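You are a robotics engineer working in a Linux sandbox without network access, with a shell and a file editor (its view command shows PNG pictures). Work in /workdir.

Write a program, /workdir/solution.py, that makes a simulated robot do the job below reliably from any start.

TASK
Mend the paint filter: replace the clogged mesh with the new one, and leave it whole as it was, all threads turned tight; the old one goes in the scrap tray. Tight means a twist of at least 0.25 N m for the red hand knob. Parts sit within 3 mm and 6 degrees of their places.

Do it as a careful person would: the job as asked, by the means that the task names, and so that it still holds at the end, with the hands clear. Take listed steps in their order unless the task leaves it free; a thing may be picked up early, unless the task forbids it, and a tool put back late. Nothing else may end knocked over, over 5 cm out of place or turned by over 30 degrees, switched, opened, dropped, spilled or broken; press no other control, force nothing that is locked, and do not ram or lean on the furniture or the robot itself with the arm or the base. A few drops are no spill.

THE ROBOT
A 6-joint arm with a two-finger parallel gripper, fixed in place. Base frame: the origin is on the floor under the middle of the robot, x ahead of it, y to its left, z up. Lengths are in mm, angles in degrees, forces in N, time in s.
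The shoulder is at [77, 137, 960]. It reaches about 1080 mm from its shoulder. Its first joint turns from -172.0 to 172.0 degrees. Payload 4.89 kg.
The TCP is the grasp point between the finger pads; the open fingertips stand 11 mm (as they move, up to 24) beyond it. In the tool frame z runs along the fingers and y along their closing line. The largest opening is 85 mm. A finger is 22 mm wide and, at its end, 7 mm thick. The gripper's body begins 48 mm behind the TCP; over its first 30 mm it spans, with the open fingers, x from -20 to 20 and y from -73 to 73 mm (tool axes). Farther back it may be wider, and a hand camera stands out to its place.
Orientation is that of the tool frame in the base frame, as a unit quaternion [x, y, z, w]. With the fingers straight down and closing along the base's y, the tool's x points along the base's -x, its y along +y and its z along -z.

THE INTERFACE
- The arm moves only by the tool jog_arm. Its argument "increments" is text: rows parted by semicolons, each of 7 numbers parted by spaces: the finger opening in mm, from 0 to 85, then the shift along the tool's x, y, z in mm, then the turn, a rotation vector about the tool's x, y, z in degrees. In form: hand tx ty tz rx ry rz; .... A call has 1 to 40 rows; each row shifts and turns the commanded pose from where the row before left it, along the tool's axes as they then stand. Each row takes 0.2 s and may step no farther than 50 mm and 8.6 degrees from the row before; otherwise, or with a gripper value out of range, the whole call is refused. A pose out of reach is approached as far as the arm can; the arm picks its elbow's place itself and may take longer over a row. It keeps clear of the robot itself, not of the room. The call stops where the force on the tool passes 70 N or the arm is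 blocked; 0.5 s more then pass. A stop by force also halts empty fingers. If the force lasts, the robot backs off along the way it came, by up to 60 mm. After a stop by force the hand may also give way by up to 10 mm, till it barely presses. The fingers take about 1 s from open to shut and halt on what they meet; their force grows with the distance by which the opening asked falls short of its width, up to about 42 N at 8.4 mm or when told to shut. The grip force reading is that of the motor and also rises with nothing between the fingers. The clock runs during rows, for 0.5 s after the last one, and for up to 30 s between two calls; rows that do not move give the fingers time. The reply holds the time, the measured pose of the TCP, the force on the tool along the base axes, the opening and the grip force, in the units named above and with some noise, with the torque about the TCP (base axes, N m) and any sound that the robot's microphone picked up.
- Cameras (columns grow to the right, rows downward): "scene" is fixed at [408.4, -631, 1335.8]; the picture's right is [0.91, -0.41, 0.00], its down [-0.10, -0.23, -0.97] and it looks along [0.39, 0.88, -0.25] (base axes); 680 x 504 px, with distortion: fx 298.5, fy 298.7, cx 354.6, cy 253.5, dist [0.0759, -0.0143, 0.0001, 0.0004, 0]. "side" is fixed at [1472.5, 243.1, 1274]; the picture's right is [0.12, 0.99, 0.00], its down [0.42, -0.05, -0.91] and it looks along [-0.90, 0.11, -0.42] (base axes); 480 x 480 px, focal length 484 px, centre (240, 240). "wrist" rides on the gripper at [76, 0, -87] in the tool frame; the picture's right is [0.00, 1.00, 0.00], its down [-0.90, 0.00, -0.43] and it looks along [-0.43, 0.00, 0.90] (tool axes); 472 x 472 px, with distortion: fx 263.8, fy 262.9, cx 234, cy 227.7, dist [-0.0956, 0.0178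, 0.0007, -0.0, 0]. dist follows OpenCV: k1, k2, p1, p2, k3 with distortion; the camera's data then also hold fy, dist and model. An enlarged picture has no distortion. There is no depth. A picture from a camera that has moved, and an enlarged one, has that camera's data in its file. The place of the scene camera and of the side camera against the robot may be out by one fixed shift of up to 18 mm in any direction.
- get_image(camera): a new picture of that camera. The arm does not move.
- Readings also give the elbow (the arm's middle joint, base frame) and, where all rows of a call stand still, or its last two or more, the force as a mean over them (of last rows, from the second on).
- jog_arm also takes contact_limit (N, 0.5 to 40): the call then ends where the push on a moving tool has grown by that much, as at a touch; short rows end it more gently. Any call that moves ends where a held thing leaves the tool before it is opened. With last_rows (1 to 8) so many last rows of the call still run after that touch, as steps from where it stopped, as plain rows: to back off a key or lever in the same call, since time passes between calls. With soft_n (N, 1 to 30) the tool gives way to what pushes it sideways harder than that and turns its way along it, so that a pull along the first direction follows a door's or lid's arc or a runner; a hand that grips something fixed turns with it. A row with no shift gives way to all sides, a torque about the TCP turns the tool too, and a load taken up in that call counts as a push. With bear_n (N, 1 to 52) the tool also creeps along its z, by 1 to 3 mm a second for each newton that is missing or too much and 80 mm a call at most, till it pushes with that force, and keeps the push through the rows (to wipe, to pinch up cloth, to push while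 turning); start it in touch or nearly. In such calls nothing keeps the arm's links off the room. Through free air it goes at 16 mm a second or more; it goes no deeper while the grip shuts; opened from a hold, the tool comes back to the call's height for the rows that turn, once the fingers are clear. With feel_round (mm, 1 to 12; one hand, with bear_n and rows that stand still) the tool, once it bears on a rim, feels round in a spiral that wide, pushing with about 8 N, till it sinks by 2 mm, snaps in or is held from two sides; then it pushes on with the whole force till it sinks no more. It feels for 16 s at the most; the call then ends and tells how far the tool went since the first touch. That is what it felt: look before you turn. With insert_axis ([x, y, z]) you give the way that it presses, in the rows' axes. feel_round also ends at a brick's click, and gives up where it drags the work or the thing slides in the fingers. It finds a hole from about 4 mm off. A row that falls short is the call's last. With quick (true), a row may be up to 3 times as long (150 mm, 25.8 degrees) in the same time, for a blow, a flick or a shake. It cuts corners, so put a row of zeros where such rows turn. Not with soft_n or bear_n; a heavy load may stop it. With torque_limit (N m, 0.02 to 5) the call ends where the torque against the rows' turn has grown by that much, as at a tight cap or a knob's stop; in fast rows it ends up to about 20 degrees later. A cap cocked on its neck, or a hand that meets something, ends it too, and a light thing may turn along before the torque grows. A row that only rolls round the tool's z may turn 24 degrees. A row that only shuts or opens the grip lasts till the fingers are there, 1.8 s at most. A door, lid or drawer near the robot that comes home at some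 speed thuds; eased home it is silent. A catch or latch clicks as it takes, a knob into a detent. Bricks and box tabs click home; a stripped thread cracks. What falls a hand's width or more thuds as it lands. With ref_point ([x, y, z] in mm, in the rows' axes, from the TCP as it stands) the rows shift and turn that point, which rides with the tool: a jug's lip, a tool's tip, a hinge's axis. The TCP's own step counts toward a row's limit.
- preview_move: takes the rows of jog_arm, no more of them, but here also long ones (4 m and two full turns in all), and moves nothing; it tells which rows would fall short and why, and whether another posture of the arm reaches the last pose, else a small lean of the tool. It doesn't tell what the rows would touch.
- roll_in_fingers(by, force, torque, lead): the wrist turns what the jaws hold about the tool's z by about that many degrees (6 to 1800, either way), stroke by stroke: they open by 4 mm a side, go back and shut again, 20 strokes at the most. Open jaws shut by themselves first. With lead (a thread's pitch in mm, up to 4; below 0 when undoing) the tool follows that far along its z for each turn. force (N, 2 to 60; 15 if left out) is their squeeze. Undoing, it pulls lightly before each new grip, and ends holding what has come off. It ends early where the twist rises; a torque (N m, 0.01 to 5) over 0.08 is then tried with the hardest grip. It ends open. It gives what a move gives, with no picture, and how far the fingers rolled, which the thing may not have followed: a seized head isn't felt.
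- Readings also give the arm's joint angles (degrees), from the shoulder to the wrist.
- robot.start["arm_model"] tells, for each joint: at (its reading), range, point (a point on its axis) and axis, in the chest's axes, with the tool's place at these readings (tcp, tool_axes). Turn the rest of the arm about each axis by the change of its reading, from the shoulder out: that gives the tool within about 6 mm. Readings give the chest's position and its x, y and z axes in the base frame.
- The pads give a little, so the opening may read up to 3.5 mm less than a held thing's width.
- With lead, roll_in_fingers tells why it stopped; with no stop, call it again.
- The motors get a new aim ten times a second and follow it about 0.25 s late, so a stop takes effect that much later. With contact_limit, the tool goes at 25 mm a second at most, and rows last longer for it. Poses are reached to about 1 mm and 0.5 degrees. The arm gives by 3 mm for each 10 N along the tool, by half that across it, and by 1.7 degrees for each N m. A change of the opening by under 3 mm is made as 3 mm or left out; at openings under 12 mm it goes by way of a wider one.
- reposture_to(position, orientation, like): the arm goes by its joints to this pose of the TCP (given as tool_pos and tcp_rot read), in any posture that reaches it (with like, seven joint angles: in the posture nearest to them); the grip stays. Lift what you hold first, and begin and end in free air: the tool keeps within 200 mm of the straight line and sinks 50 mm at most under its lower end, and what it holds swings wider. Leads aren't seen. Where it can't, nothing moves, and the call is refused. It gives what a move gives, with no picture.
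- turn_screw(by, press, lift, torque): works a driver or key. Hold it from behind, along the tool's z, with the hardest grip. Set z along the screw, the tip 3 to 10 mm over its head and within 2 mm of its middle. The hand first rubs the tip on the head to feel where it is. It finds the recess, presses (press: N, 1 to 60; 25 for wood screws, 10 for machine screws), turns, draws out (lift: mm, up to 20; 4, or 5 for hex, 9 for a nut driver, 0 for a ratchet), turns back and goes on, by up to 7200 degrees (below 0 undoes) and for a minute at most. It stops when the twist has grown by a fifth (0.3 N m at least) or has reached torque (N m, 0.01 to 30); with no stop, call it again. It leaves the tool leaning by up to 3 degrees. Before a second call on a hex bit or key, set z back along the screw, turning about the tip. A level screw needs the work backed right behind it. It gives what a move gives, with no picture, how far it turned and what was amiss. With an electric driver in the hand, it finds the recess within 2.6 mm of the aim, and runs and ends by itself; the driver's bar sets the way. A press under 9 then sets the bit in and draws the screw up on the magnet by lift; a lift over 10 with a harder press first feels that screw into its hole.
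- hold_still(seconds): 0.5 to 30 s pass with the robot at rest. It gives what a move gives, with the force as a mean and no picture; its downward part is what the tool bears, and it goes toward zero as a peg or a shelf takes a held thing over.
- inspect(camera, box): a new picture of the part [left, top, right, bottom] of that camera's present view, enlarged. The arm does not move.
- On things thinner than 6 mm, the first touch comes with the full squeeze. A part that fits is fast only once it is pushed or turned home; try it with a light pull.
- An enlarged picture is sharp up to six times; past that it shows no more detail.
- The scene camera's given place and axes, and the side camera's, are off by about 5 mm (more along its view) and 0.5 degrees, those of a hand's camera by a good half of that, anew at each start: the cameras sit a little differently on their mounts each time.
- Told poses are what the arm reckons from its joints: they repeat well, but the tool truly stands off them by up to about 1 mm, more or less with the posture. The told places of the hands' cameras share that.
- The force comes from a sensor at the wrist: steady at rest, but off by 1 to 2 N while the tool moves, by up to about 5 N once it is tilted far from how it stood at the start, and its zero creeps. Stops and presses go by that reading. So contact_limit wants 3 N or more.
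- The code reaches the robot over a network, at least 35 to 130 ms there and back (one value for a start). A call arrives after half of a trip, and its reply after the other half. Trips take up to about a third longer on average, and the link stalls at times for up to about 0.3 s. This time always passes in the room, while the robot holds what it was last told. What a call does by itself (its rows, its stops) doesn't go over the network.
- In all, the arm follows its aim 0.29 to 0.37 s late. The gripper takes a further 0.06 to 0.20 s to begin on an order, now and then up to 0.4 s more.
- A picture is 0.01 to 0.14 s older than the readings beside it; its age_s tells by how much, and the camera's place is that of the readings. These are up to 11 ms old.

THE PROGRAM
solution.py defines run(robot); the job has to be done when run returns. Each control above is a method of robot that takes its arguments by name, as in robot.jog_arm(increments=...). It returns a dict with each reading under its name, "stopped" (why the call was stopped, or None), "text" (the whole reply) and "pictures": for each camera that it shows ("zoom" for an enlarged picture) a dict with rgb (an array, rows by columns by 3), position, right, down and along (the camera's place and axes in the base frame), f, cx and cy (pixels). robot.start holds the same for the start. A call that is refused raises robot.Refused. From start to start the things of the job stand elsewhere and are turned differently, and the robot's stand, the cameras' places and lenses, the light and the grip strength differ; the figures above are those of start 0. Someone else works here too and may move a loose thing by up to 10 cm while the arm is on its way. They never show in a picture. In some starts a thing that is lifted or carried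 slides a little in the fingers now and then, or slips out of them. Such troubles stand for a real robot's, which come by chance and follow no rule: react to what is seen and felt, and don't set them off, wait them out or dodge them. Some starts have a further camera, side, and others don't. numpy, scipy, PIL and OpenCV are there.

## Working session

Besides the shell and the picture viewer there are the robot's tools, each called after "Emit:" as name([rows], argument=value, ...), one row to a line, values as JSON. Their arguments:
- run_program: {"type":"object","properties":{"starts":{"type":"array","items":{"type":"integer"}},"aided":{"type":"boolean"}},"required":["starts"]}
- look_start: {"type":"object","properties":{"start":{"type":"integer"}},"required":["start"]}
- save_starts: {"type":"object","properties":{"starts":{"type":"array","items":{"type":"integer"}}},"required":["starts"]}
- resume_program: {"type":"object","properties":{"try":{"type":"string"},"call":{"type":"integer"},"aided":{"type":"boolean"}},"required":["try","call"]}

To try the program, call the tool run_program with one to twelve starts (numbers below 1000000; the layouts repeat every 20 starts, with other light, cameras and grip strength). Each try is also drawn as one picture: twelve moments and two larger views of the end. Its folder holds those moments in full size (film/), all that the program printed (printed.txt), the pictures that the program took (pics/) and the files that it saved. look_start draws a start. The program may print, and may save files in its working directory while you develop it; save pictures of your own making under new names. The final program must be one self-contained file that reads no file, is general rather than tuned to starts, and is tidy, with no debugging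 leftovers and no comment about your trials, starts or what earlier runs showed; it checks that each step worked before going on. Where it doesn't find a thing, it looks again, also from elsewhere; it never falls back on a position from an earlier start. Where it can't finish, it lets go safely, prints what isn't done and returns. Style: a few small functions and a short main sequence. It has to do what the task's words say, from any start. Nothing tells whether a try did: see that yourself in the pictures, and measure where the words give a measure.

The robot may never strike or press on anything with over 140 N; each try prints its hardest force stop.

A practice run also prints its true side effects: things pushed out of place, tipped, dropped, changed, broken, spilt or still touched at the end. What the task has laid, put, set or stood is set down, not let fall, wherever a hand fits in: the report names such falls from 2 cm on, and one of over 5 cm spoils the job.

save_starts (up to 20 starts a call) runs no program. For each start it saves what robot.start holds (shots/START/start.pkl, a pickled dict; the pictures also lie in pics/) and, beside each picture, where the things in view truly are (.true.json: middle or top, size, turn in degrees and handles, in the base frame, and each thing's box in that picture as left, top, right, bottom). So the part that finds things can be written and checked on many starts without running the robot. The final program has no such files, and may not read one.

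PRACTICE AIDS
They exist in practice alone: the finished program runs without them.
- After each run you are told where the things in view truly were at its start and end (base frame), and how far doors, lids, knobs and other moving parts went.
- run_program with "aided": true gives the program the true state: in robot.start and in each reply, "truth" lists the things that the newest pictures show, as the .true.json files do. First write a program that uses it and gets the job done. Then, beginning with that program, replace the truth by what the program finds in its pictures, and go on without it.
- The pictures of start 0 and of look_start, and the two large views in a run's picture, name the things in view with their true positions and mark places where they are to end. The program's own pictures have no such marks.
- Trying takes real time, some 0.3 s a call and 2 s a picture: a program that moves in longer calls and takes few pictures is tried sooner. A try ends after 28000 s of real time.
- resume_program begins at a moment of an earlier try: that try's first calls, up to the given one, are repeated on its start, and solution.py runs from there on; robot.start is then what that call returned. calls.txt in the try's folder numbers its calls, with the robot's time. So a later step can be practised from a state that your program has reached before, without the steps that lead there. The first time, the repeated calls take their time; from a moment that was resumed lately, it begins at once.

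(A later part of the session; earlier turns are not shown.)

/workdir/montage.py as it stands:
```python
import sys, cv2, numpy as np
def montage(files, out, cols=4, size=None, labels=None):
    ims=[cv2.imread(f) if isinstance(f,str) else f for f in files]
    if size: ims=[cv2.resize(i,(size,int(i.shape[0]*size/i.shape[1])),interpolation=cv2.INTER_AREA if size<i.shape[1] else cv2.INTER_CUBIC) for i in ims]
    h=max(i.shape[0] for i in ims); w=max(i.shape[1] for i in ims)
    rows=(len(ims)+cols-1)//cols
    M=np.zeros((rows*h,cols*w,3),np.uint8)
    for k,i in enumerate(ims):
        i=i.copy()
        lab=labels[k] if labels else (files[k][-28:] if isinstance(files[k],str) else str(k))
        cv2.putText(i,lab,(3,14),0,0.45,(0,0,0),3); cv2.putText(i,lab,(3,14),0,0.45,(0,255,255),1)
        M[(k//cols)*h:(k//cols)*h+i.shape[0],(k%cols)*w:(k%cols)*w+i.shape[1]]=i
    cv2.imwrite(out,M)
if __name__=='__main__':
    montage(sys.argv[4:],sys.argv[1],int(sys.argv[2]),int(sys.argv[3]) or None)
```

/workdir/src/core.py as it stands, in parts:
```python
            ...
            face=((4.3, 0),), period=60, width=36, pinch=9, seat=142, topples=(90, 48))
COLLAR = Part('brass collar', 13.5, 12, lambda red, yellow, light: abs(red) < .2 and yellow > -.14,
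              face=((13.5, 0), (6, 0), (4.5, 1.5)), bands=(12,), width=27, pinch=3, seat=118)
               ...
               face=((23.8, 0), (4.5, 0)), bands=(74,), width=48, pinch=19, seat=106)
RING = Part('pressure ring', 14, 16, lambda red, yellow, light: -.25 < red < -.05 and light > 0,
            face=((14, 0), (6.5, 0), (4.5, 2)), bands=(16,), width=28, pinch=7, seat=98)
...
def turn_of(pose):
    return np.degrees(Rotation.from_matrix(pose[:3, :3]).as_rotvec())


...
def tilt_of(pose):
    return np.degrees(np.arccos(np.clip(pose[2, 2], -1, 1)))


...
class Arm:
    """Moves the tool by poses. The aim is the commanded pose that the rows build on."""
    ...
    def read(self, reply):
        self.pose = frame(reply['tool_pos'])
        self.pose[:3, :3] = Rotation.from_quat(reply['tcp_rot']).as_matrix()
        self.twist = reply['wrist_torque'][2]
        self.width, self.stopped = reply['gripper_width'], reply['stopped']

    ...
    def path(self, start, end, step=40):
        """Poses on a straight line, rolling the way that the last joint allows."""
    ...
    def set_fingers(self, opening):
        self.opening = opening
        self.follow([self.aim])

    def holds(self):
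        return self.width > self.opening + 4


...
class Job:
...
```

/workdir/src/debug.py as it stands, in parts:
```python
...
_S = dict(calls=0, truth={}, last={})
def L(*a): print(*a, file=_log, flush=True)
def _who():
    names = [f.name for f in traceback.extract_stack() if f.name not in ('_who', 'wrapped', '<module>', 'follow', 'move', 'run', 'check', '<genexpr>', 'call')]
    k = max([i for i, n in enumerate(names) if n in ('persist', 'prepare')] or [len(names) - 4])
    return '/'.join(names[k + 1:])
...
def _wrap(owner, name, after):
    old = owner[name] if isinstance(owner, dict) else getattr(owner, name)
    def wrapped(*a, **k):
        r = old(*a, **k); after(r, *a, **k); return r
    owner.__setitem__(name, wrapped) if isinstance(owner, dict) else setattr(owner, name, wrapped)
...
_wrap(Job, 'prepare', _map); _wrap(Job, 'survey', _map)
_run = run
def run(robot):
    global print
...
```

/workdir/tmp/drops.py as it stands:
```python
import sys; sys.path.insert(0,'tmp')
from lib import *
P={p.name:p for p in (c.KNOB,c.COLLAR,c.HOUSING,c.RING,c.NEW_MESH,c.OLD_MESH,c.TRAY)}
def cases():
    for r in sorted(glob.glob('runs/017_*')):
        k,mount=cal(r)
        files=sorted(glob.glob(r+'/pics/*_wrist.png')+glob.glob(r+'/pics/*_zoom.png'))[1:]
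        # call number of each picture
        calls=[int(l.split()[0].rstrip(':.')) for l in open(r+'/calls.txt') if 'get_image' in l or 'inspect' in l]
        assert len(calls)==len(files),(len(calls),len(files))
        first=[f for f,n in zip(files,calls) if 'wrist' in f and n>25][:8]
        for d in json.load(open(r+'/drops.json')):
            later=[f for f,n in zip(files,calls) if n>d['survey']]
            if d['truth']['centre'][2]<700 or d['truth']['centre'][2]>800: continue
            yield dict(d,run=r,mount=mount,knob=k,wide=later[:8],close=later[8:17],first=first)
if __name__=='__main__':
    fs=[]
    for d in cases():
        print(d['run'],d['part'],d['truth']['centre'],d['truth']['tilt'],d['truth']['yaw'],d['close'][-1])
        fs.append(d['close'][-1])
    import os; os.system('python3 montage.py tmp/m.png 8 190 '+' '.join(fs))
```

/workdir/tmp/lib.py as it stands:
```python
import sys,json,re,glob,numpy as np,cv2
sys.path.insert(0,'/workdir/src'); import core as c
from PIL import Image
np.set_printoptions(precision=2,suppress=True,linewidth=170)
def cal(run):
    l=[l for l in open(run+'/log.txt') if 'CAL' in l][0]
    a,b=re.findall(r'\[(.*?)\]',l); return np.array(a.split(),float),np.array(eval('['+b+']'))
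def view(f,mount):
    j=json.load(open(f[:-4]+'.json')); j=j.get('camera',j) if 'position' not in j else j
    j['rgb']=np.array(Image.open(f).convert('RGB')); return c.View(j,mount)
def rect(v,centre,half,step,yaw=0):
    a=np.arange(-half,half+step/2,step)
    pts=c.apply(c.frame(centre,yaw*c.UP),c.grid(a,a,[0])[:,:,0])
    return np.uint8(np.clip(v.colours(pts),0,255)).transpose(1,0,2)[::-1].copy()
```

```bash
cd /workdir && cat > tmp/t18.py <<'EOF'
import sys,os; sys.path.insert(0,'tmp')
from drops import *
fs=[]
for want in (('brass collar',0),('brass collar',180),('pressure ring',180),('pressure ring',90),('housing',180),('housing',0)):
    n=0
    for d in cases():
        if (d['part'],d['truth']['tilt'])==want and n<(2 if want[0]!='housing' else 1):
            n+=1
            for f in (d['close'][-1],d['close'][2]):
                im=cv2.imread(f); im=cv2.resize(im,(300,300)); cv2.putText(im,'%s %d'%want,(4,16),0,.55,(0,255,255),2); fs.append(im)
while len(fs)%4: fs.append(fs[0]*0)
cv2.imwrite('tmp/m.png',np.vstack([np.hstack(fs[i:i+4]) for i in range(0,len(fs),4)]))
EOF
python3 tmp/t18.py; grep -l "pressure ring ok.*/1[78][0-9] az" runs/01*/log.txt
```

```text
runs/018_start0/log.txt
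```

View /workdir/tmp/m.png

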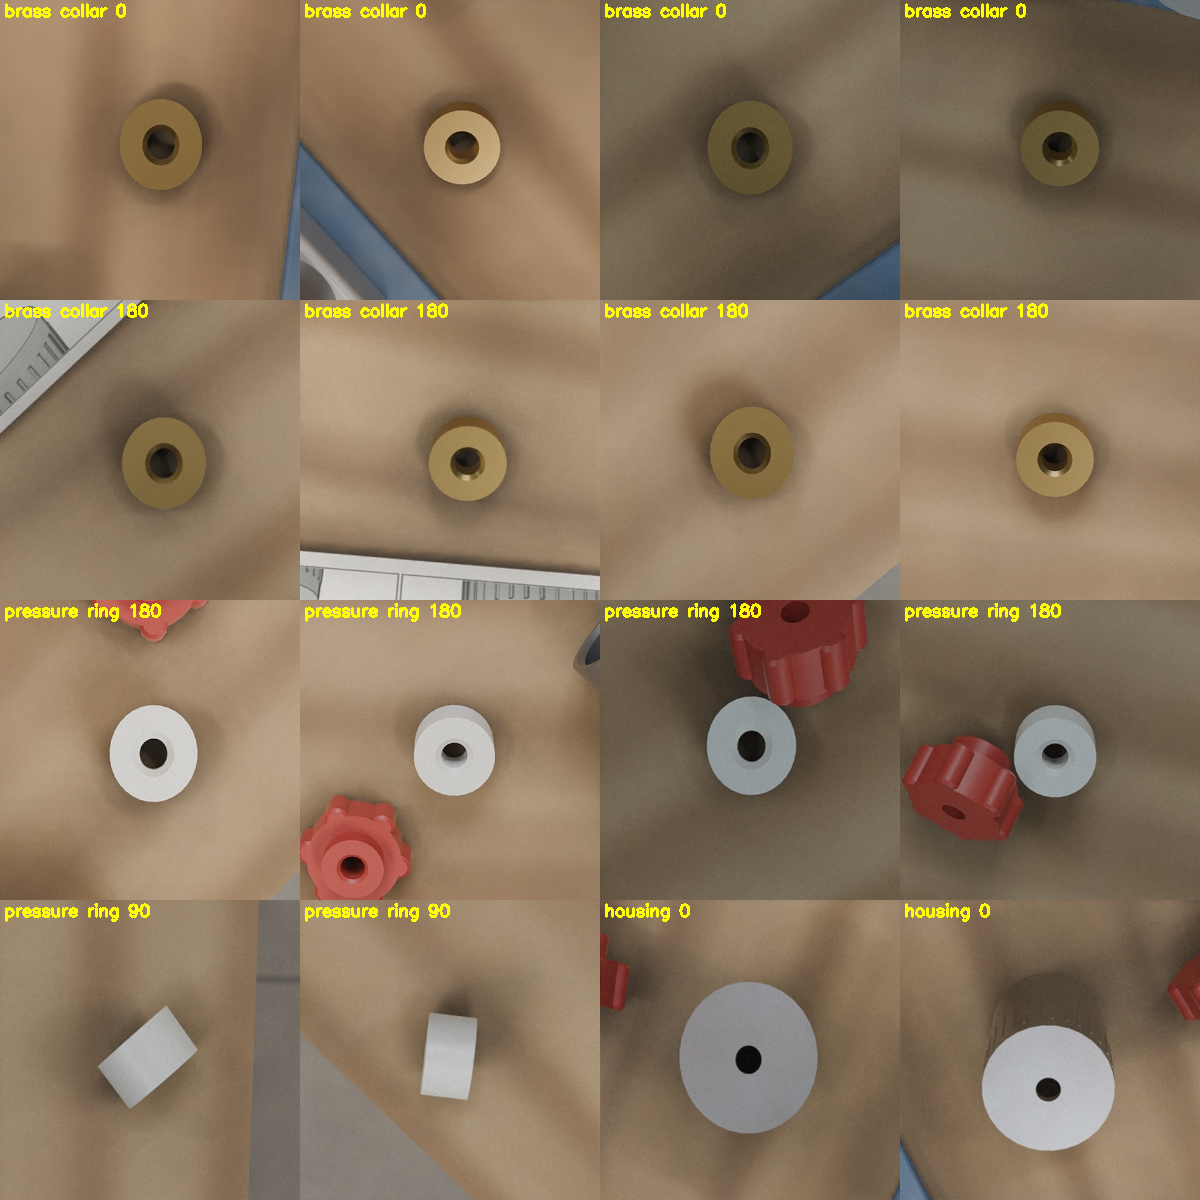

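```bash
cd /workdir && grep -h "held thing left" runs/01[4-9]_*/log.txt runs/02*/log.txt | sed -E 's/_clumsy\///; s/set_down\/carry_to\/travel\/approach/../; s/carry_to\/travel\/approach/../' | awk '{r=$0; sub(/.*stopped in row /,"",r); sub(/:.*/,"",r); z=$0; sub(/\] tilt.*/,"",z); n=split(z,a," "); print $3, "z", a[n], "row", r}' | sort | tr '\n' ';'
```

```text
_run_code/pick/rise z 924.5 row 18;fit/../fly z 920.2 row 13;fit/../fly z 921.7 row 8;fit/../fly z 930.1 row 6;fit/carry_to/travel/fly z 922.4 row 10;fit/pick/rise z 786.1 row 8;fit/pick/rise z 832.2 row 8;take_off/park/.. z 784.6 row 7;take_off/park/.. z 793.1 row 8;take_off/park/.. z 854.3 row 6;take_off/park/../fly z 917.5 row 10;take_off/park/../fly z 918.6 row 5;take_off/park/carry_to/travel/fly z 964.7 row 16;take_off/park/lay_down/../fly z 801.7 row 9;take_off/park/lay_down/../fly z 871. row 22;take_off/park/lay_down/set_down/carry_to/travel/fly z 877.5 row 20;take_off/park/set_down z 775. row 4;take_off/park/set_down/carry_to/travel z 787.6 row 8;take_off/park/set_down/carry_to/travel z 794.2 row 8;take_off/park/set_down/carry_to/travel z 833.3 row 8;take_off/park/set_down/carry_to/travel z 834.1 row 5;take_off/park/set_down/carry_to/travel/fly z 907.3 row 13;take_off/park/set_down/carry_to/travel/fly z 918.8 row 9;take_off/park/set_down/carry_to/travel/fly z 919.4 row 14;take_off/park/set_down/carry_to/travel/fly z 924.2 row 18;take_off/pick/rise z 787.2 row 8;take_off/pick/rise z 876.6 row 8;take_off/pick/rise z 893.1 row 6;take_off/pick/rise z 894.9 row 7;take_off/pick/rise z 901.1 row 8;take_off/pick/rise z 909.3 row 15;
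```

```bash
cd /workdir && cat > src/exp_slip.py <<'EOF'

import traceback as _tb, os as _os
_follow = Arm.follow
_T = dict(job=None, n=0, rng=np.random.default_rng(int.from_bytes(_os.urandom(4), 'little')))
_init = Job.__init__
def _job_init(self, robot):
    _init(self, robot); _T['job'] = self
Job.__init__ = _job_init
def _slippery(self, poses, **limits):
    job, rng = _T['job'], _T['rng']
    names = [f.name for f in _tb.extract_stack()]
    chance = .3 if 'fly' in names else .08 if 'approach' in names else 0
    if not (job and job.held and self.holds() and len(poses) > 4 and _T['n'] < 4 and rng.random() < chance):
        return _follow(self, poses, **limits)
    _T['n'] += 1
    at = rng.integers(0, min(len(poses) - 3, 36)); rows = []
    for k, pose in enumerate(poses[:at + 3]):
        step, self.aim = inv(self.aim) @ pose, pose
        rows.append(' '.join(f'{v:.3f}' for v in (self.opening if k < at else job.held.width + 8, *step[:3, 3], *turn_of(step))))
    self.read(self.robot.jog_arm(increments='; '.join(rows)))
    self.aim = self.pose
    self.set_fingers(self.opening)
    print('TEST SLIP', job.held.name, 'at', (poses[at][:3, 3] - job.bench.rod[:3, 3]).round())
    return False
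Arm.follow = _slippery
EOF
cat src/core.py src/exp_slip.py src/debug.py > solution.py
python3 - <<'EOF'
import re
p='/workdir/src/debug.py'; s=open(p).read()
if '_dump' not in s:
    s=s.replace("_run = run\n","""def _dump(r, job, part):
    t = {k: (v.get('centre'), v.get('tilt')) for k, v in _S['truth'].items() if any(w in k for w in ('mesh', 'ring', 'collar', 'housing', 'knob'))}
    L('   FOUND', part.name, job.bench.poses[part][:3, 3] - job.bench.rod[:3, 3], 'tilt %.0f' % tilt_of(job.bench.poses[part]), t)
_wrap(Job, 'search', _dump)
_run = run
""").replace("'<genexpr>', 'call')","'<genexpr>', 'call', '_slippery')")
    open(p,'w').write(s)
EOF
cat src/core.py src/exp_slip.py src/debug.py > solution.py; python3 -c "import ast;ast.parse(open('solution.py').read())"
```

```text
(no output)
```

Emit:
run_program(starts=[0,2,3,5,7,9,10,13,15,16,18,19], aided=true)

```text
start 0: the program ran to its end; ended at 1600 s after 717 calls; force stops 0; side effects: none; picture: runs/022_start0/film.png
truly, at the start (base frame, mm): new mesh middle [758.0, 515.0, 760.0], turned -160.0 degrees; filter housing middle [660.0, 375.0, 804.0], turned 0.0 degrees; brass seal collar middle [660.0, 375.0, 847.0], turned 0.0 degrees; red hand knob middle [660.0, 375.0, 865.0], turned 0.0 degrees; scrap tray top [826.0, 295.0, 739.0], turned 3.0 degrees; steel upright middle [400.0, 310.0, 827.0], turned 0.0 degrees; upright socket box middle [305.0, 238.0, 790.0], turned 0.0 degrees; steel upright middle [310.0, 310.0, 827.0], turned 0.0 degrees; steel upright middle [400.0, 400.0, 827.0], turned 0.0 degrees
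truly, at the end (base frame, mm): new mesh middle [660.0, 375.0, 792.0], turned 170.0 degrees; filter housing middle [659.0, 375.0, 804.0], turned 0.0 degrees; brass seal collar middle [660.0, 375.0, 847.0], turned -85.0 degrees; red hand knob middle [660.0, 375.0, 865.0], turned -95.0 degrees; clogged mesh middle [825.0, 293.0, 764.0], turned -90.0 degrees; scrap tray top [826.0, 295.0, 739.0], turned 3.0 degrees; scrap tray middle [826.0, 295.0, 750.0], turned 3.0 degrees; steel upright middle [400.0, 400.0, 827.0], turned 0.0 degrees; steel upright middle [400.0, 310.0, 827.0], turned 0.0 degrees; leaflet middle [775.0, 671.0, 868.0], turned 3.0 degrees; rock wool slab middle [355.0, 510.0, 826.0], turned 0.0 degrees; steel upright middle [310.0, 400.0, 827.0], turned 0.0 degrees; black leakage switch middle [978.0, 330.0, 772.0], turned 0.0 degrees; steel upright middle [310.0, 310.0, 827.0], turned 0.0 degrees; white blanking piece middle [965.0, 470.0, 746.0], turned 0.0 degrees; upright socket box middle [305.0, 238.0, 790.0], turned 0.0 degrees
TEST SLIP red knob at [ -3.  10. 190.]
Looking again: the red knob slipped out of the fingers.
TEST SLIP red knob at [-181.  128.   91.]
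Looking again: the red knob slipped out of the fingers.
Looking again: the red knob is not where it was.
TEST SLIP red knob at [-155.   81.  103.]
Looking again: the red knob slipped out of the fingers.
TEST SLIP housing at [  0.  -0. 229.]
Looking again: the housing slipped out of the fingers.
Looking again: the brass collar slipped out of the fingers.
Looking again: the arm did not get through (stopped in row 7: the force on the tool changed by as much as was asked; the commanded pose now lies on the row's line, as far along as the tool got).

start 2: the program ran to its end; ended at 623 s after 286 calls; force stops 0; side effects: none; picture: runs/022_start2/film.png
truly, at the start (base frame, mm): new mesh middle [585.0, 461.0, 760.0], turned 89.0 degrees; filter housing middle [710.0, 475.0, 804.0], turned 0.0 degrees; brass seal collar middle [710.0, 475.0, 847.0], turned 0.0 degrees; red hand knob middle [710.0, 475.0, 865.0], turned 0.0 degrees; scrap tray top [820.0, 616.0, 739.0], turned -3.0 degrees; steel upright middle [360.0, 410.0, 827.0], turned 0.0 degrees; steel upright middle [360.0, 500.0, 827.0], turned 0.0 degrees; steel upright middle [450.0, 410.0, 827.0], turned 0.0 degrees; steel upright middle [450.0, 500.0, 827.0], turned 0.0 degrees; rock wool slab middle [405.0, 610.0, 826.0], turned 0.0 degrees; upright socket box middle [355.0, 338.0, 790.0], turned 0.0 degrees
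truly, at the end (base frame, mm): new mesh middle [585.0, 461.0, 760.0], turned 89.0 degrees; filter housing middle [712.0, 481.0, 836.0], turned -1.0 degrees; brass seal collar middle [636.0, 580.0, 741.0], turned 60.0 degrees; red hand knob middle [668.0, 674.0, 747.0], turned 0.0 degrees; clogged mesh middle [710.0, 474.0, 792.0], turned 3.0 degrees; scrap tray top [820.0, 616.0, 739.0], turned -3.0 degrees; steel upright middle [450.0, 500.0, 827.0], turned 0.0 degrees; steel upright middle [450.0, 410.0, 827.0], turned 0.0 degrees; scrap tray middle [820.0, 616.0, 750.0], turned -3.0 degrees
TEST SLIP red knob at [-17.  23. 190.]
Looking again: the red knob slipped out of the fingers.
TEST SLIP housing at [  0.   1. 229.]
Looking again: the housing slipped out of the fingers.
Stopped, as the housing is not to be found on the table. Not done: take off the housing; take off the pressure ring; scrap the clogged mesh; fit the new mesh; fit the pressure ring; fit the housing; fit the brass collar; fit the red knob; tighten the knob

start 3: the program ran to its end; ended at 1134 s after 537 calls; force stops 0; side effects: none; picture: runs/022_start3/film.png
truly, at the start (base frame, mm): new mesh middle [403.0, 711.0, 760.0], turned 132.0 degrees; filter housing middle [560.0, 525.0, 804.0], turned 0.0 degrees; brass seal collar middle [560.0, 525.0, 847.0], turned 0.0 degrees; red hand knob middle [560.0, 525.0, 865.0], turned 0.0 degrees; scrap tray top [721.0, 519.0, 739.0], turned 10.0 degrees
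truly, at the end (base frame, mm): new mesh middle [560.0, 525.0, 792.0], turned 103.0 degrees; filter housing middle [559.0, 525.0, 804.0], turned 74.0 degrees; brass seal collar middle [560.0, 525.0, 847.0], turned 15.0 degrees; red hand knob middle [560.0, 525.0, 865.0], turned 28.0 degrees; clogged mesh middle [720.0, 519.0, 764.0], turned -90.0 degrees; scrap tray top [721.0, 519.0, 739.0], turned 10.0 degrees; scrap tray middle [721.0, 519.0, 750.0], turned 10.0 degrees; steel upright middle [300.0, 550.0, 827.0], turned 0.0 degrees; steel upright middle [300.0, 460.0, 827.0], turned 0.0 degrees; rock wool slab middle [255.0, 660.0, 826.0], turned 0.0 degrees; black leakage switch middle [878.0, 480.0, 772.0], turned 0.0 degrees; steel upright middle [210.0, 550.0, 827.0], turned 0.0 degrees; steel upright middle [210.0, 460.0, 827.0], turned 0.0 degrees; white blanking piece middle [865.0, 620.0, 746.0], turned 0.0 degrees; leaflet middle [632.0, 894.0, 868.0], turned -4.0 degrees; upright socket box middle [205.0, 388.0, 790.0], turned 0.0 degrees
TEST SLIP red knob at [-36.  63. 190.]
Looking again: the red knob slipped out of the fingers.
Looking again: the red knob found no footing where it should.
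TEST SLIP red knob at [ 39. 123.  62.]
TEST SLIP pressure ring at [  0.  -0. 183.]
Looking again: the pressure ring slipped out of the fingers.
TEST SLIP housing at [-123.  -27.  233.]
Looking again: the housing slipped out of the fingers.

start 5: the program ran to its end; ended at 1307 s after 619 calls; force stops 0; side effects: pf old was dropped, not set down; picture: runs/022_start5/film.png
truly, at the start (base frame, mm): new mesh middle [437.0, 487.0, 760.0], turned 32.0 degrees; filter housing middle [610.0, 525.0, 804.0], turned 0.0 degrees; brass seal collar middle [610.0, 525.0, 847.0], turned 0.0 degrees; red hand knob middle [610.0, 525.0, 865.0], turned 0.0 degrees; scrap tray top [789.0, 624.0, 739.0], turned -20.0 degrees; steel upright middle [350.0, 460.0, 827.0], turned 0.0 degrees
truly, at the end (base frame, mm): new mesh middle [437.0, 487.0, 760.0], turned 32.0 degrees; white pressure ring middle [475.0, 570.0, 743.0], turned 43.0 degrees; filter housing middle [759.0, 495.0, 772.0], turned 0.0 degrees; brass seal collar middle [638.0, 624.0, 741.0], turned 62.0 degrees; red hand knob middle [533.0, 630.0, 747.0], turned 60.0 degrees; clogged mesh middle [749.0, 544.0, 750.0], turned 151.0 degrees; scrap tray top [790.0, 625.0, 739.0], turned -21.0 degrees; scrap tray middle [790.0, 625.0, 750.0], turned -21.0 degrees; black leakage switch middle [928.0, 480.0, 772.0], turned 0.0 degrees; white blanking piece middle [915.0, 620.0, 746.0], turned 0.0 degrees; red main switch middle [998.0, 510.0, 772.0], turned 0.0 degrees
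Looking again: the brass collar slipped out of the fingers.
TEST SLIP clogged mesh at [100.  54. 238.]
Looking again: the clogged mesh slipped out of the fingers.
TEST SLIP clogged mesh at [-15. 164. 199.]
Looking again: the clogged mesh slipped out of the fingers.
Looking again: the clogged mesh cannot be made out in the fingers.
TEST SLIP clogged mesh at [ 53. 143. 237.]
Looking again: the clogged mesh slipped out of the fingers.
Stopped, as the hand has no room at the clogged mesh. Not done: scrap the clogged mesh; fit the new mesh; fit the pressure ring; fit the housing; fit the brass collar; fit the red knob; tighten the knob

start 7: the program ran to its end; ended at 684 s after 311 calls; force stops 0; side effects: ws wool was pushed out of place; picture: runs/022_start7/film.png
truly, at the start (base frame, mm): new mesh middle [674.0, 231.0, 760.0], turned 75.0 degrees; filter housing middle [660.0, 375.0, 804.0], turned 0.0 degrees; brass seal collar middle [660.0, 375.0, 847.0], turned 0.0 degrees; red hand knob middle [660.0, 375.0, 865.0], turned 0.0 degrees; scrap tray top [841.0, 302.0, 739.0], turned -21.0 degrees; steel upright middle [400.0, 310.0, 827.0], turned 0.0 degrees
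truly, at the end (base frame, mm): new mesh middle [674.0, 231.0, 760.0], turned 75.0 degrees; white pressure ring middle [660.0, 375.0, 825.0], turned 0.0 degrees; filter housing middle [326.0, 449.0, 758.0], turned 65.0 degrees; brass seal collar middle [608.0, 456.0, 741.0], turned -26.0 degrees; red hand knob middle [691.0, 480.0, 747.0], turned 90.0 degrees; clogged mesh middle [660.0, 375.0, 792.0], turned 0.0 degrees; scrap tray top [841.0, 302.0, 739.0], turned -21.0 degrees; steel upright middle [400.0, 310.0, 827.0], turned 0.0 degrees; steel upright middle [400.0, 400.0, 827.0], turned 0.0 degrees; steel upright middle [310.0, 310.0, 827.0], turned 0.0 degrees
TEST SLIP brass collar at [-52.  92. 184.]
Looking again: the brass collar slipped out of the fingers.
TEST SLIP housing at [-45.  10. 230.]
Looking again: the housing slipped out of the fingers.
Stopped, as the housing is not to be found on the table. Not done: take off the housing; take off the pressure ring; scrap the clogged mesh; fit the new mesh; fit the pressure ring; fit the housing; fit the brass collar; fit the red knob; tighten the knob

start 9: the program ran to its end; ended at 1434 s after 663 calls; force stops 0; side effects: none; picture: runs/022_start9/film.png
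truly, at the start (base frame, mm): new mesh middle [606.0, 455.0, 760.0], turned -38.0 degrees; filter housing middle [610.0, 375.0, 804.0], turned 0.0 degrees; brass seal collar middle [610.0, 375.0, 847.0], turned 0.0 degrees; red hand knob middle [610.0, 375.0, 865.0], turned 0.0 degrees; scrap tray top [803.0, 322.0, 739.0], turned 8.0 degrees; steel upright middle [350.0, 310.0, 827.0], turned 0.0 degrees; steel upright middle [350.0, 400.0, 827.0], turned 0.0 degrees; steel upright middle [260.0, 310.0, 827.0], turned 0.0 degrees; steel upright middle [260.0, 400.0, 827.0], turned 0.0 degrees; rock wool slab middle [305.0, 510.0, 826.0], turned 0.0 degrees; upright socket box middle [255.0, 238.0, 790.0], turned 0.0 degrees
truly, at the end (base frame, mm): new mesh middle [610.0, 375.0, 792.0], turned -133.0 degrees; filter housing middle [610.0, 375.0, 804.0], turned 15.0 degrees; brass seal collar middle [610.0, 375.0, 847.0], turned 15.0 degrees; red hand knob middle [610.0, 375.0, 865.0], turned -34.0 degrees; clogged mesh middle [803.0, 322.0, 764.0], turned -60.0 degrees; scrap tray top [803.0, 322.0, 739.0], turned 8.0 degrees; steel upright middle [350.0, 400.0, 827.0], turned 0.0 degrees; scrap tray middle [803.0, 322.0, 750.0], turned 8.0 degrees; steel upright middle [350.0, 310.0, 827.0], turned 0.0 degrees; leaflet middle [650.0, 699.0, 868.0], turned 19.0 degrees; rock wool slab middle [305.0, 510.0, 826.0], turned 0.0 degrees; black leakage switch middle [928.0, 330.0, 772.0], turned 0.0 degrees; steel upright middle [260.0, 400.0, 827.0], turned 0.0 degrees; steel upright middle [260.0, 310.0, 827.0], turned 0.0 degrees; white blanking piece middle [915.0, 470.0, 746.0], turned 0.0 degrees; upright socket box middle [255.0, 238.0, 790.0], turned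 0.0 degrees
TEST SLIP new mesh at [ -3.  55. 219.]
Looking again: the new mesh slipped out of the fingers.
TEST SLIP new mesh at [-15.  60. 220.]
Looking again: the new mesh slipped out of the fingers.
TEST SLIP new mesh at [-89. -19. 178.]
Looking again: the new mesh slipped out of the fingers.
TEST SLIP brass collar at [-120.   91.  187.]
Looking again: the brass collar slipped out of the fingers.
Looking again: the red knob is not where it was.

start 10: the program ran to its end; ended at 1177 s after 526 calls; force stops 0; side effects: none; picture: runs/022_start10/film.png
truly, at the start (base frame, mm): new mesh middle [657.0, 338.0, 760.0], turned 9.0 degrees; filter housing middle [660.0, 475.0, 804.0], turned 0.0 degrees; brass seal collar middle [660.0, 475.0, 847.0], turned 0.0 degrees; red hand knob middle [660.0, 475.0, 865.0], turned 0.0 degrees; scrap tray top [731.0, 587.0, 739.0], turned 6.0 degrees; steel upright middle [400.0, 410.0, 827.0], turned 0.0 degrees; upright socket box middle [305.0, 338.0, 790.0], turned 0.0 degrees; steel upright middle [310.0, 410.0, 827.0], turned 0.0 degrees; steel upright middle [400.0, 500.0, 827.0], turned 0.0 degrees
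truly, at the end (base frame, mm): new mesh middle [660.0, 475.0, 792.0], turned 24.0 degrees; white pressure ring middle [752.0, 445.0, 749.0], turned 150.0 degrees; filter housing middle [525.0, 504.0, 772.0], turned 30.0 degrees; brass seal collar middle [794.0, 444.0, 741.0], turned 0.0 degrees; red hand knob middle [582.0, 580.0, 747.0], turned 90.0 degrees; clogged mesh middle [732.0, 588.0, 764.0], turned 58.0 degrees; scrap tray top [731.0, 587.0, 739.0], turned 6.0 degrees; scrap tray middle [731.0, 587.0, 750.0], turned 6.0 degrees; black leakage switch middle [978.0, 430.0, 772.0], turned 0.0 degrees; steel upright middle [400.0, 410.0, 827.0], turned 0.0 degrees; orange surge cartridge middle [1015.0, 350.0, 760.0], turned 0.0 degrees; steel upright middle [400.0, 500.0, 827.0], turned 0.0 degrees; white blanking piece middle [965.0, 570.0, 746.0], turned 0.0 degrees; orange surge cartridge middle [1055.0, 350.0, 760.0], turned 0.0 degrees; red main switch middle [1048.0, 460.0, 772.0], turned 0.0 degrees; steel upright middle [310.0, 410.0, 827.0], turned 0.0 degrees
TEST SLIP pressure ring at [  8.  -7. 184.]
Looking again: the pressure ring slipped out of the fingers.
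TEST SLIP pressure ring at [ 91. -89. 187.]
Looking again: the pressure ring slipped out of the fingers.
Looking again: the arm did not get through (stopped in row 7: the force on the tool changed by as much as was asked; the commanded pose now lies on the row's line, as far along as the tool got).
Looking again: the arm did not get through (stopped in row 7: the force on the tool changed by as much as was asked; the commanded pose now lies on the row's line, as far along as the tool got).
Looking again: the arm did not get through (stopped in row 7: the force on the tool changed by as much as was asked; the commanded pose now lies on the row's line, as far along as the tool got).
Looking again: the arm did not get through (stopped in row 7: the force on the tool changed by as much as was asked; the commanded pose now lies on the row's line, as far along as the tool got).
Looking again: the arm did not get through (stopped in row 7: the force on the tool changed by as much as was asked; the commanded pose now lies on the row's line, as far along as the tool got).
Looking again: the arm did not get through (stopped in row 7: the force on the tool changed by as much as was asked; the commanded pose now lies on the row's line, as far along as the tool got).
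Looking again: the arm did not get through (stopped in row 7: the force on the tool changed by as much as was asked; the commanded pose now lies on the row's line, as far along as the tool got).
Stopped, as the pressure ring does not get to its place. Not done: fit the pressure ring; fit the housing; fit the brass collar; fit the red knob; tighten the knob

start 13: the program ran to its end; ended at 918 s after 417 calls; force stops 0; side effects: none; picture: runs/022_start13/film.png
truly, at the start (base frame, mm): new mesh middle [698.0, 378.0, 760.0], turned 86.0 degrees; filter housing middle [660.0, 475.0, 804.0], turned 0.0 degrees; brass seal collar middle [660.0, 475.0, 847.0], turned 0.0 degrees; red hand knob middle [660.0, 475.0, 865.0], turned 0.0 degrees; scrap tray top [845.0, 438.0, 739.0], turned -22.0 degrees; steel upright middle [310.0, 500.0, 827.0], turned 0.0 degrees; steel upright middle [310.0, 410.0, 827.0], turned 0.0 degrees; rock wool slab middle [355.0, 610.0, 826.0], turned 0.0 degrees; steel upright middle [400.0, 500.0, 827.0], turned 0.0 degrees; steel upright middle [400.0, 410.0, 827.0], turned 0.0 degrees; upright socket box middle [305.0, 338.0, 790.0], turned 0.0 degrees; leaflet middle [55.0, 789.0, 868.0], turned 0.0 degrees; short top track middle [60.0, 347.0, 748.0], turned 0.0 degrees
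truly, at the end (base frame, mm): new mesh middle [698.0, 378.0, 760.0], turned 86.0 degrees; white pressure ring middle [660.0, 475.0, 825.0], turned 0.0 degrees; filter housing middle [514.0, 448.0, 769.0], turned -175.0 degrees; brass seal collar middle [690.0, 580.0, 741.0], turned 0.0 degrees; red hand knob middle [520.0, 506.0, 747.0], turned 115.0 degrees; clogged mesh middle [660.0, 475.0, 792.0], turned 0.0 degrees; scrap tray top [845.0, 438.0, 739.0], turned -22.0 degrees; steel upright middle [400.0, 500.0, 827.0], turned 0.0 degrees; steel upright middle [400.0, 410.0, 827.0], turned 0.0 degrees; scrap tray middle [845.0, 438.0, 750.0], turned -22.0 degrees; rock wool slab middle [355.0, 610.0, 826.0], turned 0.0 degrees; steel upright middle [310.0, 500.0, 827.0], turned 0.0 degrees; leaflet middle [636.0, 778.0, 868.0], turned 18.0 degrees; steel upright middle [310.0, 410.0, 827.0], turned 0.0 degrees; upright socket box middle [305.0, 338.0, 790.0], turned 0.0 degrees; black leakage switch middle [978.0, 430.0, 772.0], turned 0.0 degrees
TEST SLIP red knob at [ 20.  69. 190.]
Looking again: the red knob slipped out of the fingers.
TEST SLIP housing at [-61. 105. 185.]
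Looking again: the housing slipped out of the fingers.
Looking again: the housing found no footing where it should.
TEST SLIP housing at [-135.  -62.   67.]
Stopped, as the housing is not to be found on the table. Not done: take off the housing; take off the pressure ring; scrap the clogged mesh; fit the new mesh; fit the pressure ring; fit the housing; fit the brass collar; fit the red knob; tighten the knob

start 15: the program ran to its end; ended at 937 s after 454 calls; force stops 0; side effects: pf old was dropped, not set down; picture: runs/022_start15/film.png
truly, at the start (base frame, mm): new mesh middle [783.0, 60.0, 760.0], turned 89.0 degrees; filter housing middle [732.0, 11.0, 804.0], turned -45.0 degrees; brass seal collar middle [732.0, 11.0, 847.0], turned -45.0 degrees; red hand knob middle [732.0, 11.0, 865.0], turned -45.0 degrees; scrap tray top [813.0, -118.0, 739.0], turned -58.0 degrees; steel upright middle [438.0, 212.0, 827.0], turned -45.0 degrees; steel upright middle [502.0, 276.0, 827.0], turned -45.0 degrees; steel upright middle [502.0, 149.0, 827.0], turned -45.0 degrees; upright socket box middle [384.0, 165.0, 790.0], turned -45.0 degrees; steel upright middle [566.0, 212.0, 827.0], turned -45.0 degrees; rock wool slab middle [612.0, 322.0, 826.0], turned -45.0 degrees; short top track middle [217.0, 344.0, 748.0], turned -45.0 degrees
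truly, at the end (base frame, mm): new mesh middle [732.0, 11.0, 792.0], turned 74.0 degrees; filter housing middle [731.0, 11.0, 804.0], turned -44.0 degrees; brass seal collar middle [732.0, 11.0, 847.0], turned 155.0 degrees; red hand knob middle [732.0, 11.0, 865.0], turned 102.0 degrees; clogged mesh middle [808.0, -156.0, 754.0], turned -65.0 degrees; scrap tray top [813.0, -118.0, 739.0], turned -58.0 degrees; scrap tray middle [813.0, -118.0, 750.0], turned -58.0 degrees; leaflet middle [921.0, 207.0, 868.0], turned -31.0 degrees; steel upright middle [566.0, 212.0, 827.0], turned -45.0 degrees; steel upright middle [502.0, 149.0, 827.0], turned -45.0 degrees; rock wool slab middle [612.0, 322.0, 826.0], turned -45.0 degrees; black leakage switch middle [925.0, -246.0, 772.0], turned -45.0 degrees; steel upright middle [502.0, 276.0, 827.0], turned -45.0 degrees; steel upright middle [438.0, 212.0, 827.0], turned -45.0 degrees; white blanking piece middle [1015.0, -138.0, 746.0], turned -45.0 degrees; upright socket box middle [384.0, 165.0, 790.0], turned -45.0 degrees
TEST SLIP brass collar at [-72. 115. 183.]
Looking again: the brass collar slipped out of the fingers.
TEST SLIP housing at [  0.  -0. 229.]
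Looking again: the housing slipped out of the fingers.
TEST SLIP clogged mesh at [ 147. -147.  226.]
Looking again: the clogged mesh slipped out of the fingers.

start 16: the program ran to its end; ended at 1273 s after 632 calls; force stops 0; side effects: none; picture: runs/022_start16/film.png
truly, at the start (base frame, mm): new mesh middle [484.0, 559.0, 760.0], turned 122.0 degrees; filter housing middle [560.0, 475.0, 804.0], turned 0.0 degrees; brass seal collar middle [560.0, 475.0, 847.0], turned 0.0 degrees; red hand knob middle [560.0, 475.0, 865.0], turned 0.0 degrees; scrap tray top [727.0, 447.0, 739.0], turned -17.0 degrees
truly, at the end (base frame, mm): new mesh middle [560.0, 475.0, 792.0], turned 53.0 degrees; filter housing middle [560.0, 474.0, 804.0], turned 106.0 degrees; brass seal collar middle [560.0, 475.0, 847.0], turned 104.0 degrees; red hand knob middle [560.0, 475.0, 865.0], turned 83.0 degrees; clogged mesh middle [727.0, 447.0, 764.0], turned 30.0 degrees; scrap tray top [727.0, 447.0, 739.0], turned -17.0 degrees; scrap tray middle [727.0, 447.0, 750.0], turned -17.0 degrees; steel upright middle [300.0, 500.0, 827.0], turned 0.0 degrees; steel upright middle [300.0, 410.0, 827.0], turned 0.0 degrees; leaflet middle [533.0, 807.0, 868.0], turned 2.0 degrees; rock wool slab middle [255.0, 610.0, 826.0], turned 0.0 degrees; steel upright middle [210.0, 500.0, 827.0], turned 0.0 degrees; black leakage switch middle [878.0, 430.0, 772.0], turned 0.0 degrees; steel upright middle [210.0, 410.0, 827.0], turned 0.0 degrees; white blanking piece middle [865.0, 570.0, 746.0], turned 0.0 degrees; upright socket box middle [205.0, 338.0, 790.0], turned 0.0 degrees
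Looking again: the brass collar slipped out of the fingers.
TEST SLIP housing at [  0.   0. 229.]
Looking again: the housing slipped out of the fingers.
TEST SLIP new mesh at [-76.  84. 152.]
Looking again: the new mesh slipped out of the fingers.
TEST SLIP new mesh at [-61. 103.  57.]
Looking again: the new mesh slipped out of the fingers.
TEST SLIP pressure ring at [120. 120. 187.]
Looking again: the pressure ring slipped out of the fingers.

start 18: the program ran to its end; ended at 513 s after 218 calls; force stops 0; side effects: none; picture: runs/022_start18/film.png
truly, at the start (base frame, mm): new mesh middle [624.0, 651.0, 760.0], turned -22.0 degrees; filter housing middle [710.0, 525.0, 804.0], turned 0.0 degrees; brass seal collar middle [710.0, 525.0, 847.0], turned 0.0 degrees; red hand knob middle [710.0, 525.0, 865.0], turned 0.0 degrees; scrap tray top [919.0, 491.0, 739.0], turned 7.0 degrees; steel upright middle [450.0, 460.0, 827.0], turned 0.0 degrees; steel upright middle [360.0, 460.0, 827.0], turned 0.0 degrees; steel upright middle [450.0, 550.0, 827.0], turned 0.0 degrees; upright socket box middle [355.0, 388.0, 790.0], turned 0.0 degrees; steel upright middle [360.0, 550.0, 827.0], turned 0.0 degrees; rock wool slab middle [405.0, 660.0, 826.0], turned 0.0 degrees
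truly, at the end (base frame, mm): new mesh middle [640.0, 703.0, 760.0], turned -4.0 degrees; filter housing middle [710.0, 525.0, 804.0], turned 0.0 degrees; brass seal collar middle [710.0, 525.0, 847.0], turned 0.0 degrees; red hand knob middle [401.0, 861.0, 747.0], turned -136.0 degrees; scrap tray top [919.0, 491.0, 739.0], turned 7.0 degrees; rock wool slab middle [405.0, 660.0, 826.0], turned 0.0 degrees; steel upright middle [360.0, 550.0, 827.0], turned 0.0 degrees; steel upright middle [450.0, 550.0, 827.0], turned 0.0 degrees; leaflet middle [105.0, 839.0, 868.0], turned 0.0 degrees
TEST SLIP red knob at [-50.  25. 190.]
Looking again: the red knob slipped out of the fingers.
Stopped, as the place for the red knob is out of reach. Not done: take off the red knob; take off the brass collar; take off the housing; take off the pressure ring; scrap the clogged mesh; fit the new mesh; fit the pressure ring; fit the housing; fit the brass collar; fit the red knob; tighten the knob

start 19: the program ran to its end; ended at 1138 s after 550 calls; force stops 0; side effects: pf old was dropped, not set down; picture: runs/022_start19/film.png
truly, at the start (base frame, mm): new mesh middle [843.0, 426.0, 760.0], turned -117.0 degrees; filter housing middle [710.0, 375.0, 804.0], turned 0.0 degrees; brass seal collar middle [710.0, 375.0, 847.0], turned 0.0 degrees; red hand knob middle [710.0, 375.0, 865.0], turned 0.0 degrees; scrap tray top [570.0, 401.0, 739.0], turned 92.0 degrees; steel upright middle [450.0, 310.0, 827.0], turned 0.0 degrees; steel upright middle [450.0, 400.0, 827.0], turned 0.0 degrees; steel upright middle [360.0, 310.0, 827.0], turned 0.0 degrees; steel upright middle [360.0, 400.0, 827.0], turned 0.0 degrees; rock wool slab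 middle [405.0, 510.0, 826.0], turned 0.0 degrees; upright socket box middle [355.0, 238.0, 790.0], turned 0.0 degrees; scrap tray middle [570.0, 401.0, 750.0], turned 92.0 degrees
truly, at the end (base frame, mm): new mesh middle [710.0, 374.0, 792.0], turned -108.0 degrees; filter housing middle [710.0, 375.0, 804.0], turned 15.0 degrees; brass seal collar middle [710.0, 375.0, 847.0], turned -60.0 degrees; red hand knob middle [710.0, 375.0, 865.0], turned 87.0 degrees; clogged mesh middle [575.0, 422.0, 754.0], turned 103.0 degrees; scrap tray top [569.0, 401.0, 739.0], turned 92.0 degrees; scrap tray middle [569.0, 401.0, 750.0], turned 92.0 degrees; steel upright middle [450.0, 400.0, 827.0], turned 0.0 degrees; steel upright middle [450.0, 310.0, 827.0], turned 0.0 degrees; rock wool slab middle [405.0, 510.0, 826.0], turned 0.0 degrees; leaflet middle [684.0, 724.0, 868.0], turned 19.0 degrees; black leakage switch middle [1028.0, 330.0, 772.0], turned 0.0 degrees; steel upright middle [360.0, 400.0, 827.0], turned 0.0 degrees; steel upright middle [360.0, 310.0, 827.0], turned 0.0 degrees; white blanking piece middle [1015.0, 470.0, 746.0], turned 0.0 degrees; upright socket box middle [355.0, 238.0, 790.0], turned 0.0 degrees
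TEST SLIP red knob at [ 31.  86. 189.]
Looking again: the red knob slipped out of the fingers.
TEST SLIP pressure ring at [ 60. 133. 184.]
Looking again: the pressure ring slipped out of the fingers.
TEST SLIP clogged mesh at [-98.  38. 226.]
Looking again: the clogged mesh slipped out of the fingers.
TEST SLIP new mesh at [133.  51. 119.]
Looking again: the new mesh slipped out of the fingers.
```

```bash
cd /workdir && grep -v "survey/fly\|look_round/stoop" runs/022_start10/log.txt | awk '/TEST SLIP pressure ring at \[ 91/{f=1} f' | cut -c1-190 | sed -n 14,32p; echo ======; grep -v "survey/fly\|look_round/stoop" runs/022_start13/log.txt | awk '/TEST SLIP housing at \[-61/{f=1} f' | cut -c1-190 | grep -v "FIT.* q 0.[0-3]" | sed -n 8,52p
```

```text
310    FIT pressure ring q 0.85 sc 0.37 [754.8 453.1 749.2] tilt 90 az 60
312    FIT pressure ring q 0.26 sc 0.22 [745.9 442.9 732.6] tilt 92 az 145
314    FIT pressure ring q 0.17 sc 0.25 [742.2 445.6 764.5] tilt 84 az -157
317    FIT pressure ring q 0.93 sc 0.55 [747.2 438.9 749. ] tilt 90 az -120
320    FIT pressure ring q 0.87 sc 0.38 [747.1 438.8 749. ] tilt 90 az -120
323    FIT pressure ring q 0.18 sc 0.22 [754.9 441.2 739.9] tilt 90 az -27
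326    FIT pressure ring q 0.17 sc 0.22 [772.  439.8 759.9] tilt 91 az -7
327 682s locate/search/look_round/look_at/stoop/approach/fly [702.8 360.8 814.3] tilt 0.3 j6 -41.5 F [0.5 0.2 0.1] T 0.03 w 40.0  
328 684s locate/search/look_round/look_at/stoop/approach [702.8 360.8 814.3] tilt 0.3 j6 -41.5 F [0.3 0.1 0.2] T 0.03 w 40.0  
329    SEE pressure ring ok [746.9 438.7 749.1] off [-0.3 -0.2  0.1] tilt 90/90 az -120 yaw -30 sc 0.63 q 0.93 err [-1.1  0.7  0.1]
   FOUND pressure ring [ 88.4 -36.8  14.1] tilt 90 {'new mesh': ([660.0, 475.0, 792.0], 0), 'filter housing': ([525.0, 504.0, 772.0], 0), 'brass seal collar': ([794.0, 444.0, 741.0], 0), 're
   PLAN pressure ring [742.  430.2 762.5] roll -38 tilt 40 gap 0 inside 2
   PLAN pressure ring [742.  430.2 762.5] roll -38 tilt 40 gap 0 inside 2
346 726s take_off/pick/reach_for/set_fingers [ 767.8  460.5 1095.3] tilt 6.1 j6 157.6 F [ 0.5  0.  -0.2] T 0.03 w 40.0  
347 735s take_off/pick/reach_for/travel/approach/fly [ 742.8  430.9 1095.5] tilt 39.1 j6 -33.2 F [ 3.9  0.5 -2.1] T 0.32 w 40.0  
348 737s take_off/pick/reach_for/travel/approach/fly [ 742.2  430.  1095.5] tilt 39.9 j6 -38.1 F [ 4.5  0.6 -1.7] T 0.36 w 40.0  
349 740s take_off/pick/reach_for/travel/approach [741.7 429.7 817.3] tilt 39.9 j6 -38.1 F [ 4.   0.7 -1.5] T 0.32 w 40.0  
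350 742s take_off/pick/reach_for/travel [741.6 429.7 795. ] tilt 39.9 j6 -38.1 F [ 4.3  0.5 -1.7] T 0.36 w 40.0  
351    SEE pressure ring ok [746.8 439.  748.8] off [-0.1  0.2 -0.3] tilt 90/90 az -120 yaw -30 sc 0.62 q 0.92 err [-1.2  0.9 -0.2]
======
182    SEE housing NONE [659.2 467.4 848.3] off [ 0.2 -6.4  7.7] tilt 3/90 az -142 yaw 0 sc 0.26 q 0.33 err [ 120.6 -105.5   52.3]
   places housing [(0.11, [795.0, 756.0]), (0.09, [512.0, 659.0]), (0.09, [599.0, 708.0]), (0.08, [660.0, 466.0]), (0.07, [875.0, 788.0]), (0.07, [769.0, 748.0])]
199 441s locate/search/pick_out/look_at/fly [ 722.   692.9 1095.5] tilt 30.0 j6 157.9 F [ 0.2 -0.5  0.2] T 0.01 w 60.9  
200    SEE housing NONE [799.8 754.4 781.1] off [  4.6  -1.9 -27.5] tilt 6/90 az 26 yaw 0 sc 0.10 q 0.24 err [256.5 178.9 -14.7]
   LUMPS [[537.0, 574.0], [527.0, 473.0]] truth [('filter housing', [540.0, 574.0, 759.0], 90), ('red hand knob', [525.0, 475.0, 751.0], 38)]
211    FIT housing q 0.89 sc 0.49 [502.7 565.2 757.8] tilt 90 az -167
224 495s locate/search/look_round/look_at/stoop/approach/fly [415.1 544.8 983.7] tilt 0.3 j6 31.7 F [ 0.7  0.4 -0.1] T -0.03 w 60.9  
225    SEE housing ok [502.9 565.4 757.5] off [ 0.2  0.2 -0.3] tilt 90/90 az -167 yaw -76 sc 0.51 q 0.85 err [-1.1 -0.1 -1.6]
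   FOUND housing [-156.2   91.6   22.9] tilt 90 {'new mesh': ([698.0, 378.0, 760.0], 0), 'filter housing': ([540.0, 574.0, 759.0], 90), 'brass seal collar': ([690.0, 580.0, 741.0], 0), 'red 
   PLAN housing [521.4 569.8 775. ] roll 27 tilt 0 gap 0 inside 12
   PLAN housing [521.4 569.8 775. ] roll 27 tilt 0 gap 0 inside 12
242 533s take_off/pick/reach_for/set_fingers [ 530.9  574.2 1094.3] tilt 0.1 j6 -157.8 F [ 0.4 -0.2  0. ] T -0.02 w 60.9  
243 541s take_off/pick/reach_for/travel/approach/fly [ 521.2  569.6 1094.5] tilt 0.2 j6 27.1 F [0.3 0.  0.3] T -0.03 w 60.9  
244 545s take_off/pick/reach_for/travel/approach [521.6 570.  818. ] tilt 0.2 j6 27.1 F [0.9 0.3 0.7] T -0.01 w 60.9  
245 546s take_off/pick/reach_for/travel [521.6 570.  818.1] tilt 0.2 j6 27.1 F [0.8 0.2 0.7] T -0.01 w 60.9  
246    SEE housing ok [503.  564.2 758. ] off [ 0.1 -1.3  0.6] tilt 90/90 az -167 yaw -76 sc 0.49 q 0.87 err [-1.  -1.4 -1. ]
247 548s take_off/pick/reach_for [522.  568.7 809.5] tilt 0.2 j6 27.4 F [0.2 0.1 0.3] T -0.01 w 60.9  
248 550s take_off/pick/reach_for [522.  568.7 775.2] tilt 0.2 j6 27.4 F [-0.1  0.1  0.6] T -0.01 w 60.9  
249    SEE housing ok [502.9 564.2 758.1] off [-0. -0.  0.] tilt 90/90 az -167 yaw -76 sc 0.45 q 0.86 err [-1.  -1.4 -1. ]
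250 552s take_off/pick/close_on/set_fingers [521.9 568.9 775.4] tilt 0.4 j6 27.3 F [-0.2  0.4  0. ] T 0.0 w 47.2  
251 554s take_off/pick/rise [521.6 568.4 800.3] tilt 0.4 j6 27.3 F [ 0.5 -0.1 -1.5] T -0.02 w 47.2  
252    SEE housing ok [503.3 563.1 782.5] off [ 0.7 -0.5 -0.5] tilt 90/90 az -166 yaw -76 sc 0.54 q 0.97 err [-0.7 -1.2 -0.6]
   HOLD [18.9 -1.1 17.9] axis [57.3 -0.6]
   PLAN housing [524.  399.6 772. ] roll -73 tilt 40 gap 35 inside 0
253 560s take_off/park/lay_down/set_down/carry_to/travel/approach/fly [522.9 410.9 861.7] tilt 0.3 j6 -60.2 F [ 0.2  0.5 -1.7] T -0.02 w 47.2  
254 563s take_off/park/lay_down/set_down/carry_to/travel/approach [523.  411.3 801.2] tilt 0.3 j6 -60.2 F [ 0.6  0.3 -1.4] T -0.01 w 47.2  
255 564s take_off/park/lay_down/set_down/carry_to/travel [523.  411.3 801.4] tilt 0.3 j6 -60.2 F [ 0.4  0.1 -1.3] T -0.01 w 47.2  
256    SEE housing NONE [522.4 395.7 775.9] off [-1.4  3.4 -7.7] tilt 92/94 az -90 yaw -13 sc 0.37 q 0.49 err [-1.3  2.7 -9. ]
256    SEE housing ok [522.4 392.1 782.3] off [-1.4 -0.2 12.8] tilt 94/94 az -90 yaw -29 sc 0.21 q 0.94 err [-1.6 -1.  -0.9]
   HOLD [19.1  0.3 19.2] axis [57.1 -0.6]
257 566s take_off/park/lay_down/set_down [523.9 412.2 792.7] tilt 2.4 j6 -59.3 F [ 0.6  0.2 -1. ] T -0.05 w 46.8 stopped in row 5: the force on the tool changed by as much a 
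## Looking again: the housing found no footing where it should.
   PLAN housing [524.  399.6 772. ] roll -73 tilt 40 gap 35 inside 0
258 569s let_go/park/lay_down/set_down/carry_to/travel/approach/fly [524.4 412.2 802. ] tilt 4.9 j6 -58.4 F [-0.5  0.   0.3] T -0.04 w 56.5  
259 571s let_go/park/lay_down/set_down/carry_to/travel/approach/fly/set_fingers [524.2 412.  803.1] tilt 5.0 j6 -58.5 F [-1.6 -0.7  3. ] T -0.02 w 36.3  
## TEST SLIP housing at [-135.  -62.   67.]
260 572s let_go/release/set_fingers [524.2 412.1 800.9] tilt 5.0 j6 -58.5 F [ 0.1 -0.4 -0.1] T -0.03 w 60.5  
261 574s let_go [524.6 411.3 846.3] tilt 5.0 j6 -58.5 F [ 0.2  0.1 -0.3] T -0.06 w 60.5  
262 577s locate/look_at/stoop/approach/fly [523.9 301.1 850.4] tilt 0.3 j6 -71.2 F [0.5 0.7 0.3] T -0.03 w 60.5  
263 579s locate/look_at/stoop/approach [523.8 301.2 850.4] tilt 0.3 j6 -71.2 F [0.2 0.7 0.4] T -0.03 w 60.5  
264    SEE housing NONE [515.8 400.1 777.4] off [-7.8  8.8 -8.3] tilt 89/110 az -89 yaw 9 sc 0.12 q 0.26 err [  1.3 -10.9   7.7]
265 583s locate/search/look_at/fly [658.9 484.3 918.2] tilt 0.3 j6 -61.3 F [-0.3  0.3 -0.2] T -0.01 w 60.5  
266    SEE housing NONE [659.6 468.7 840.7] off [ 0.6 -5.2  0.1] tilt 2/110 az 145 yaw 0 sc 0.23 q 0.30 err [146.6  19.9  34.7]
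   places housing [(0.09, [673.0, 476.0]), (0.09, [596.0, 708.0]), (0.08, [290.0, 335.0]), (0.08, [320.0, 336.0]), (0.07, [499.0, 676.0]), (0.07, [644.0, 478.0])]
   LUMPS [[513.0, 456.0]] truth [('filter housing', [514.0, 448.0, 769.0], 110)]
```

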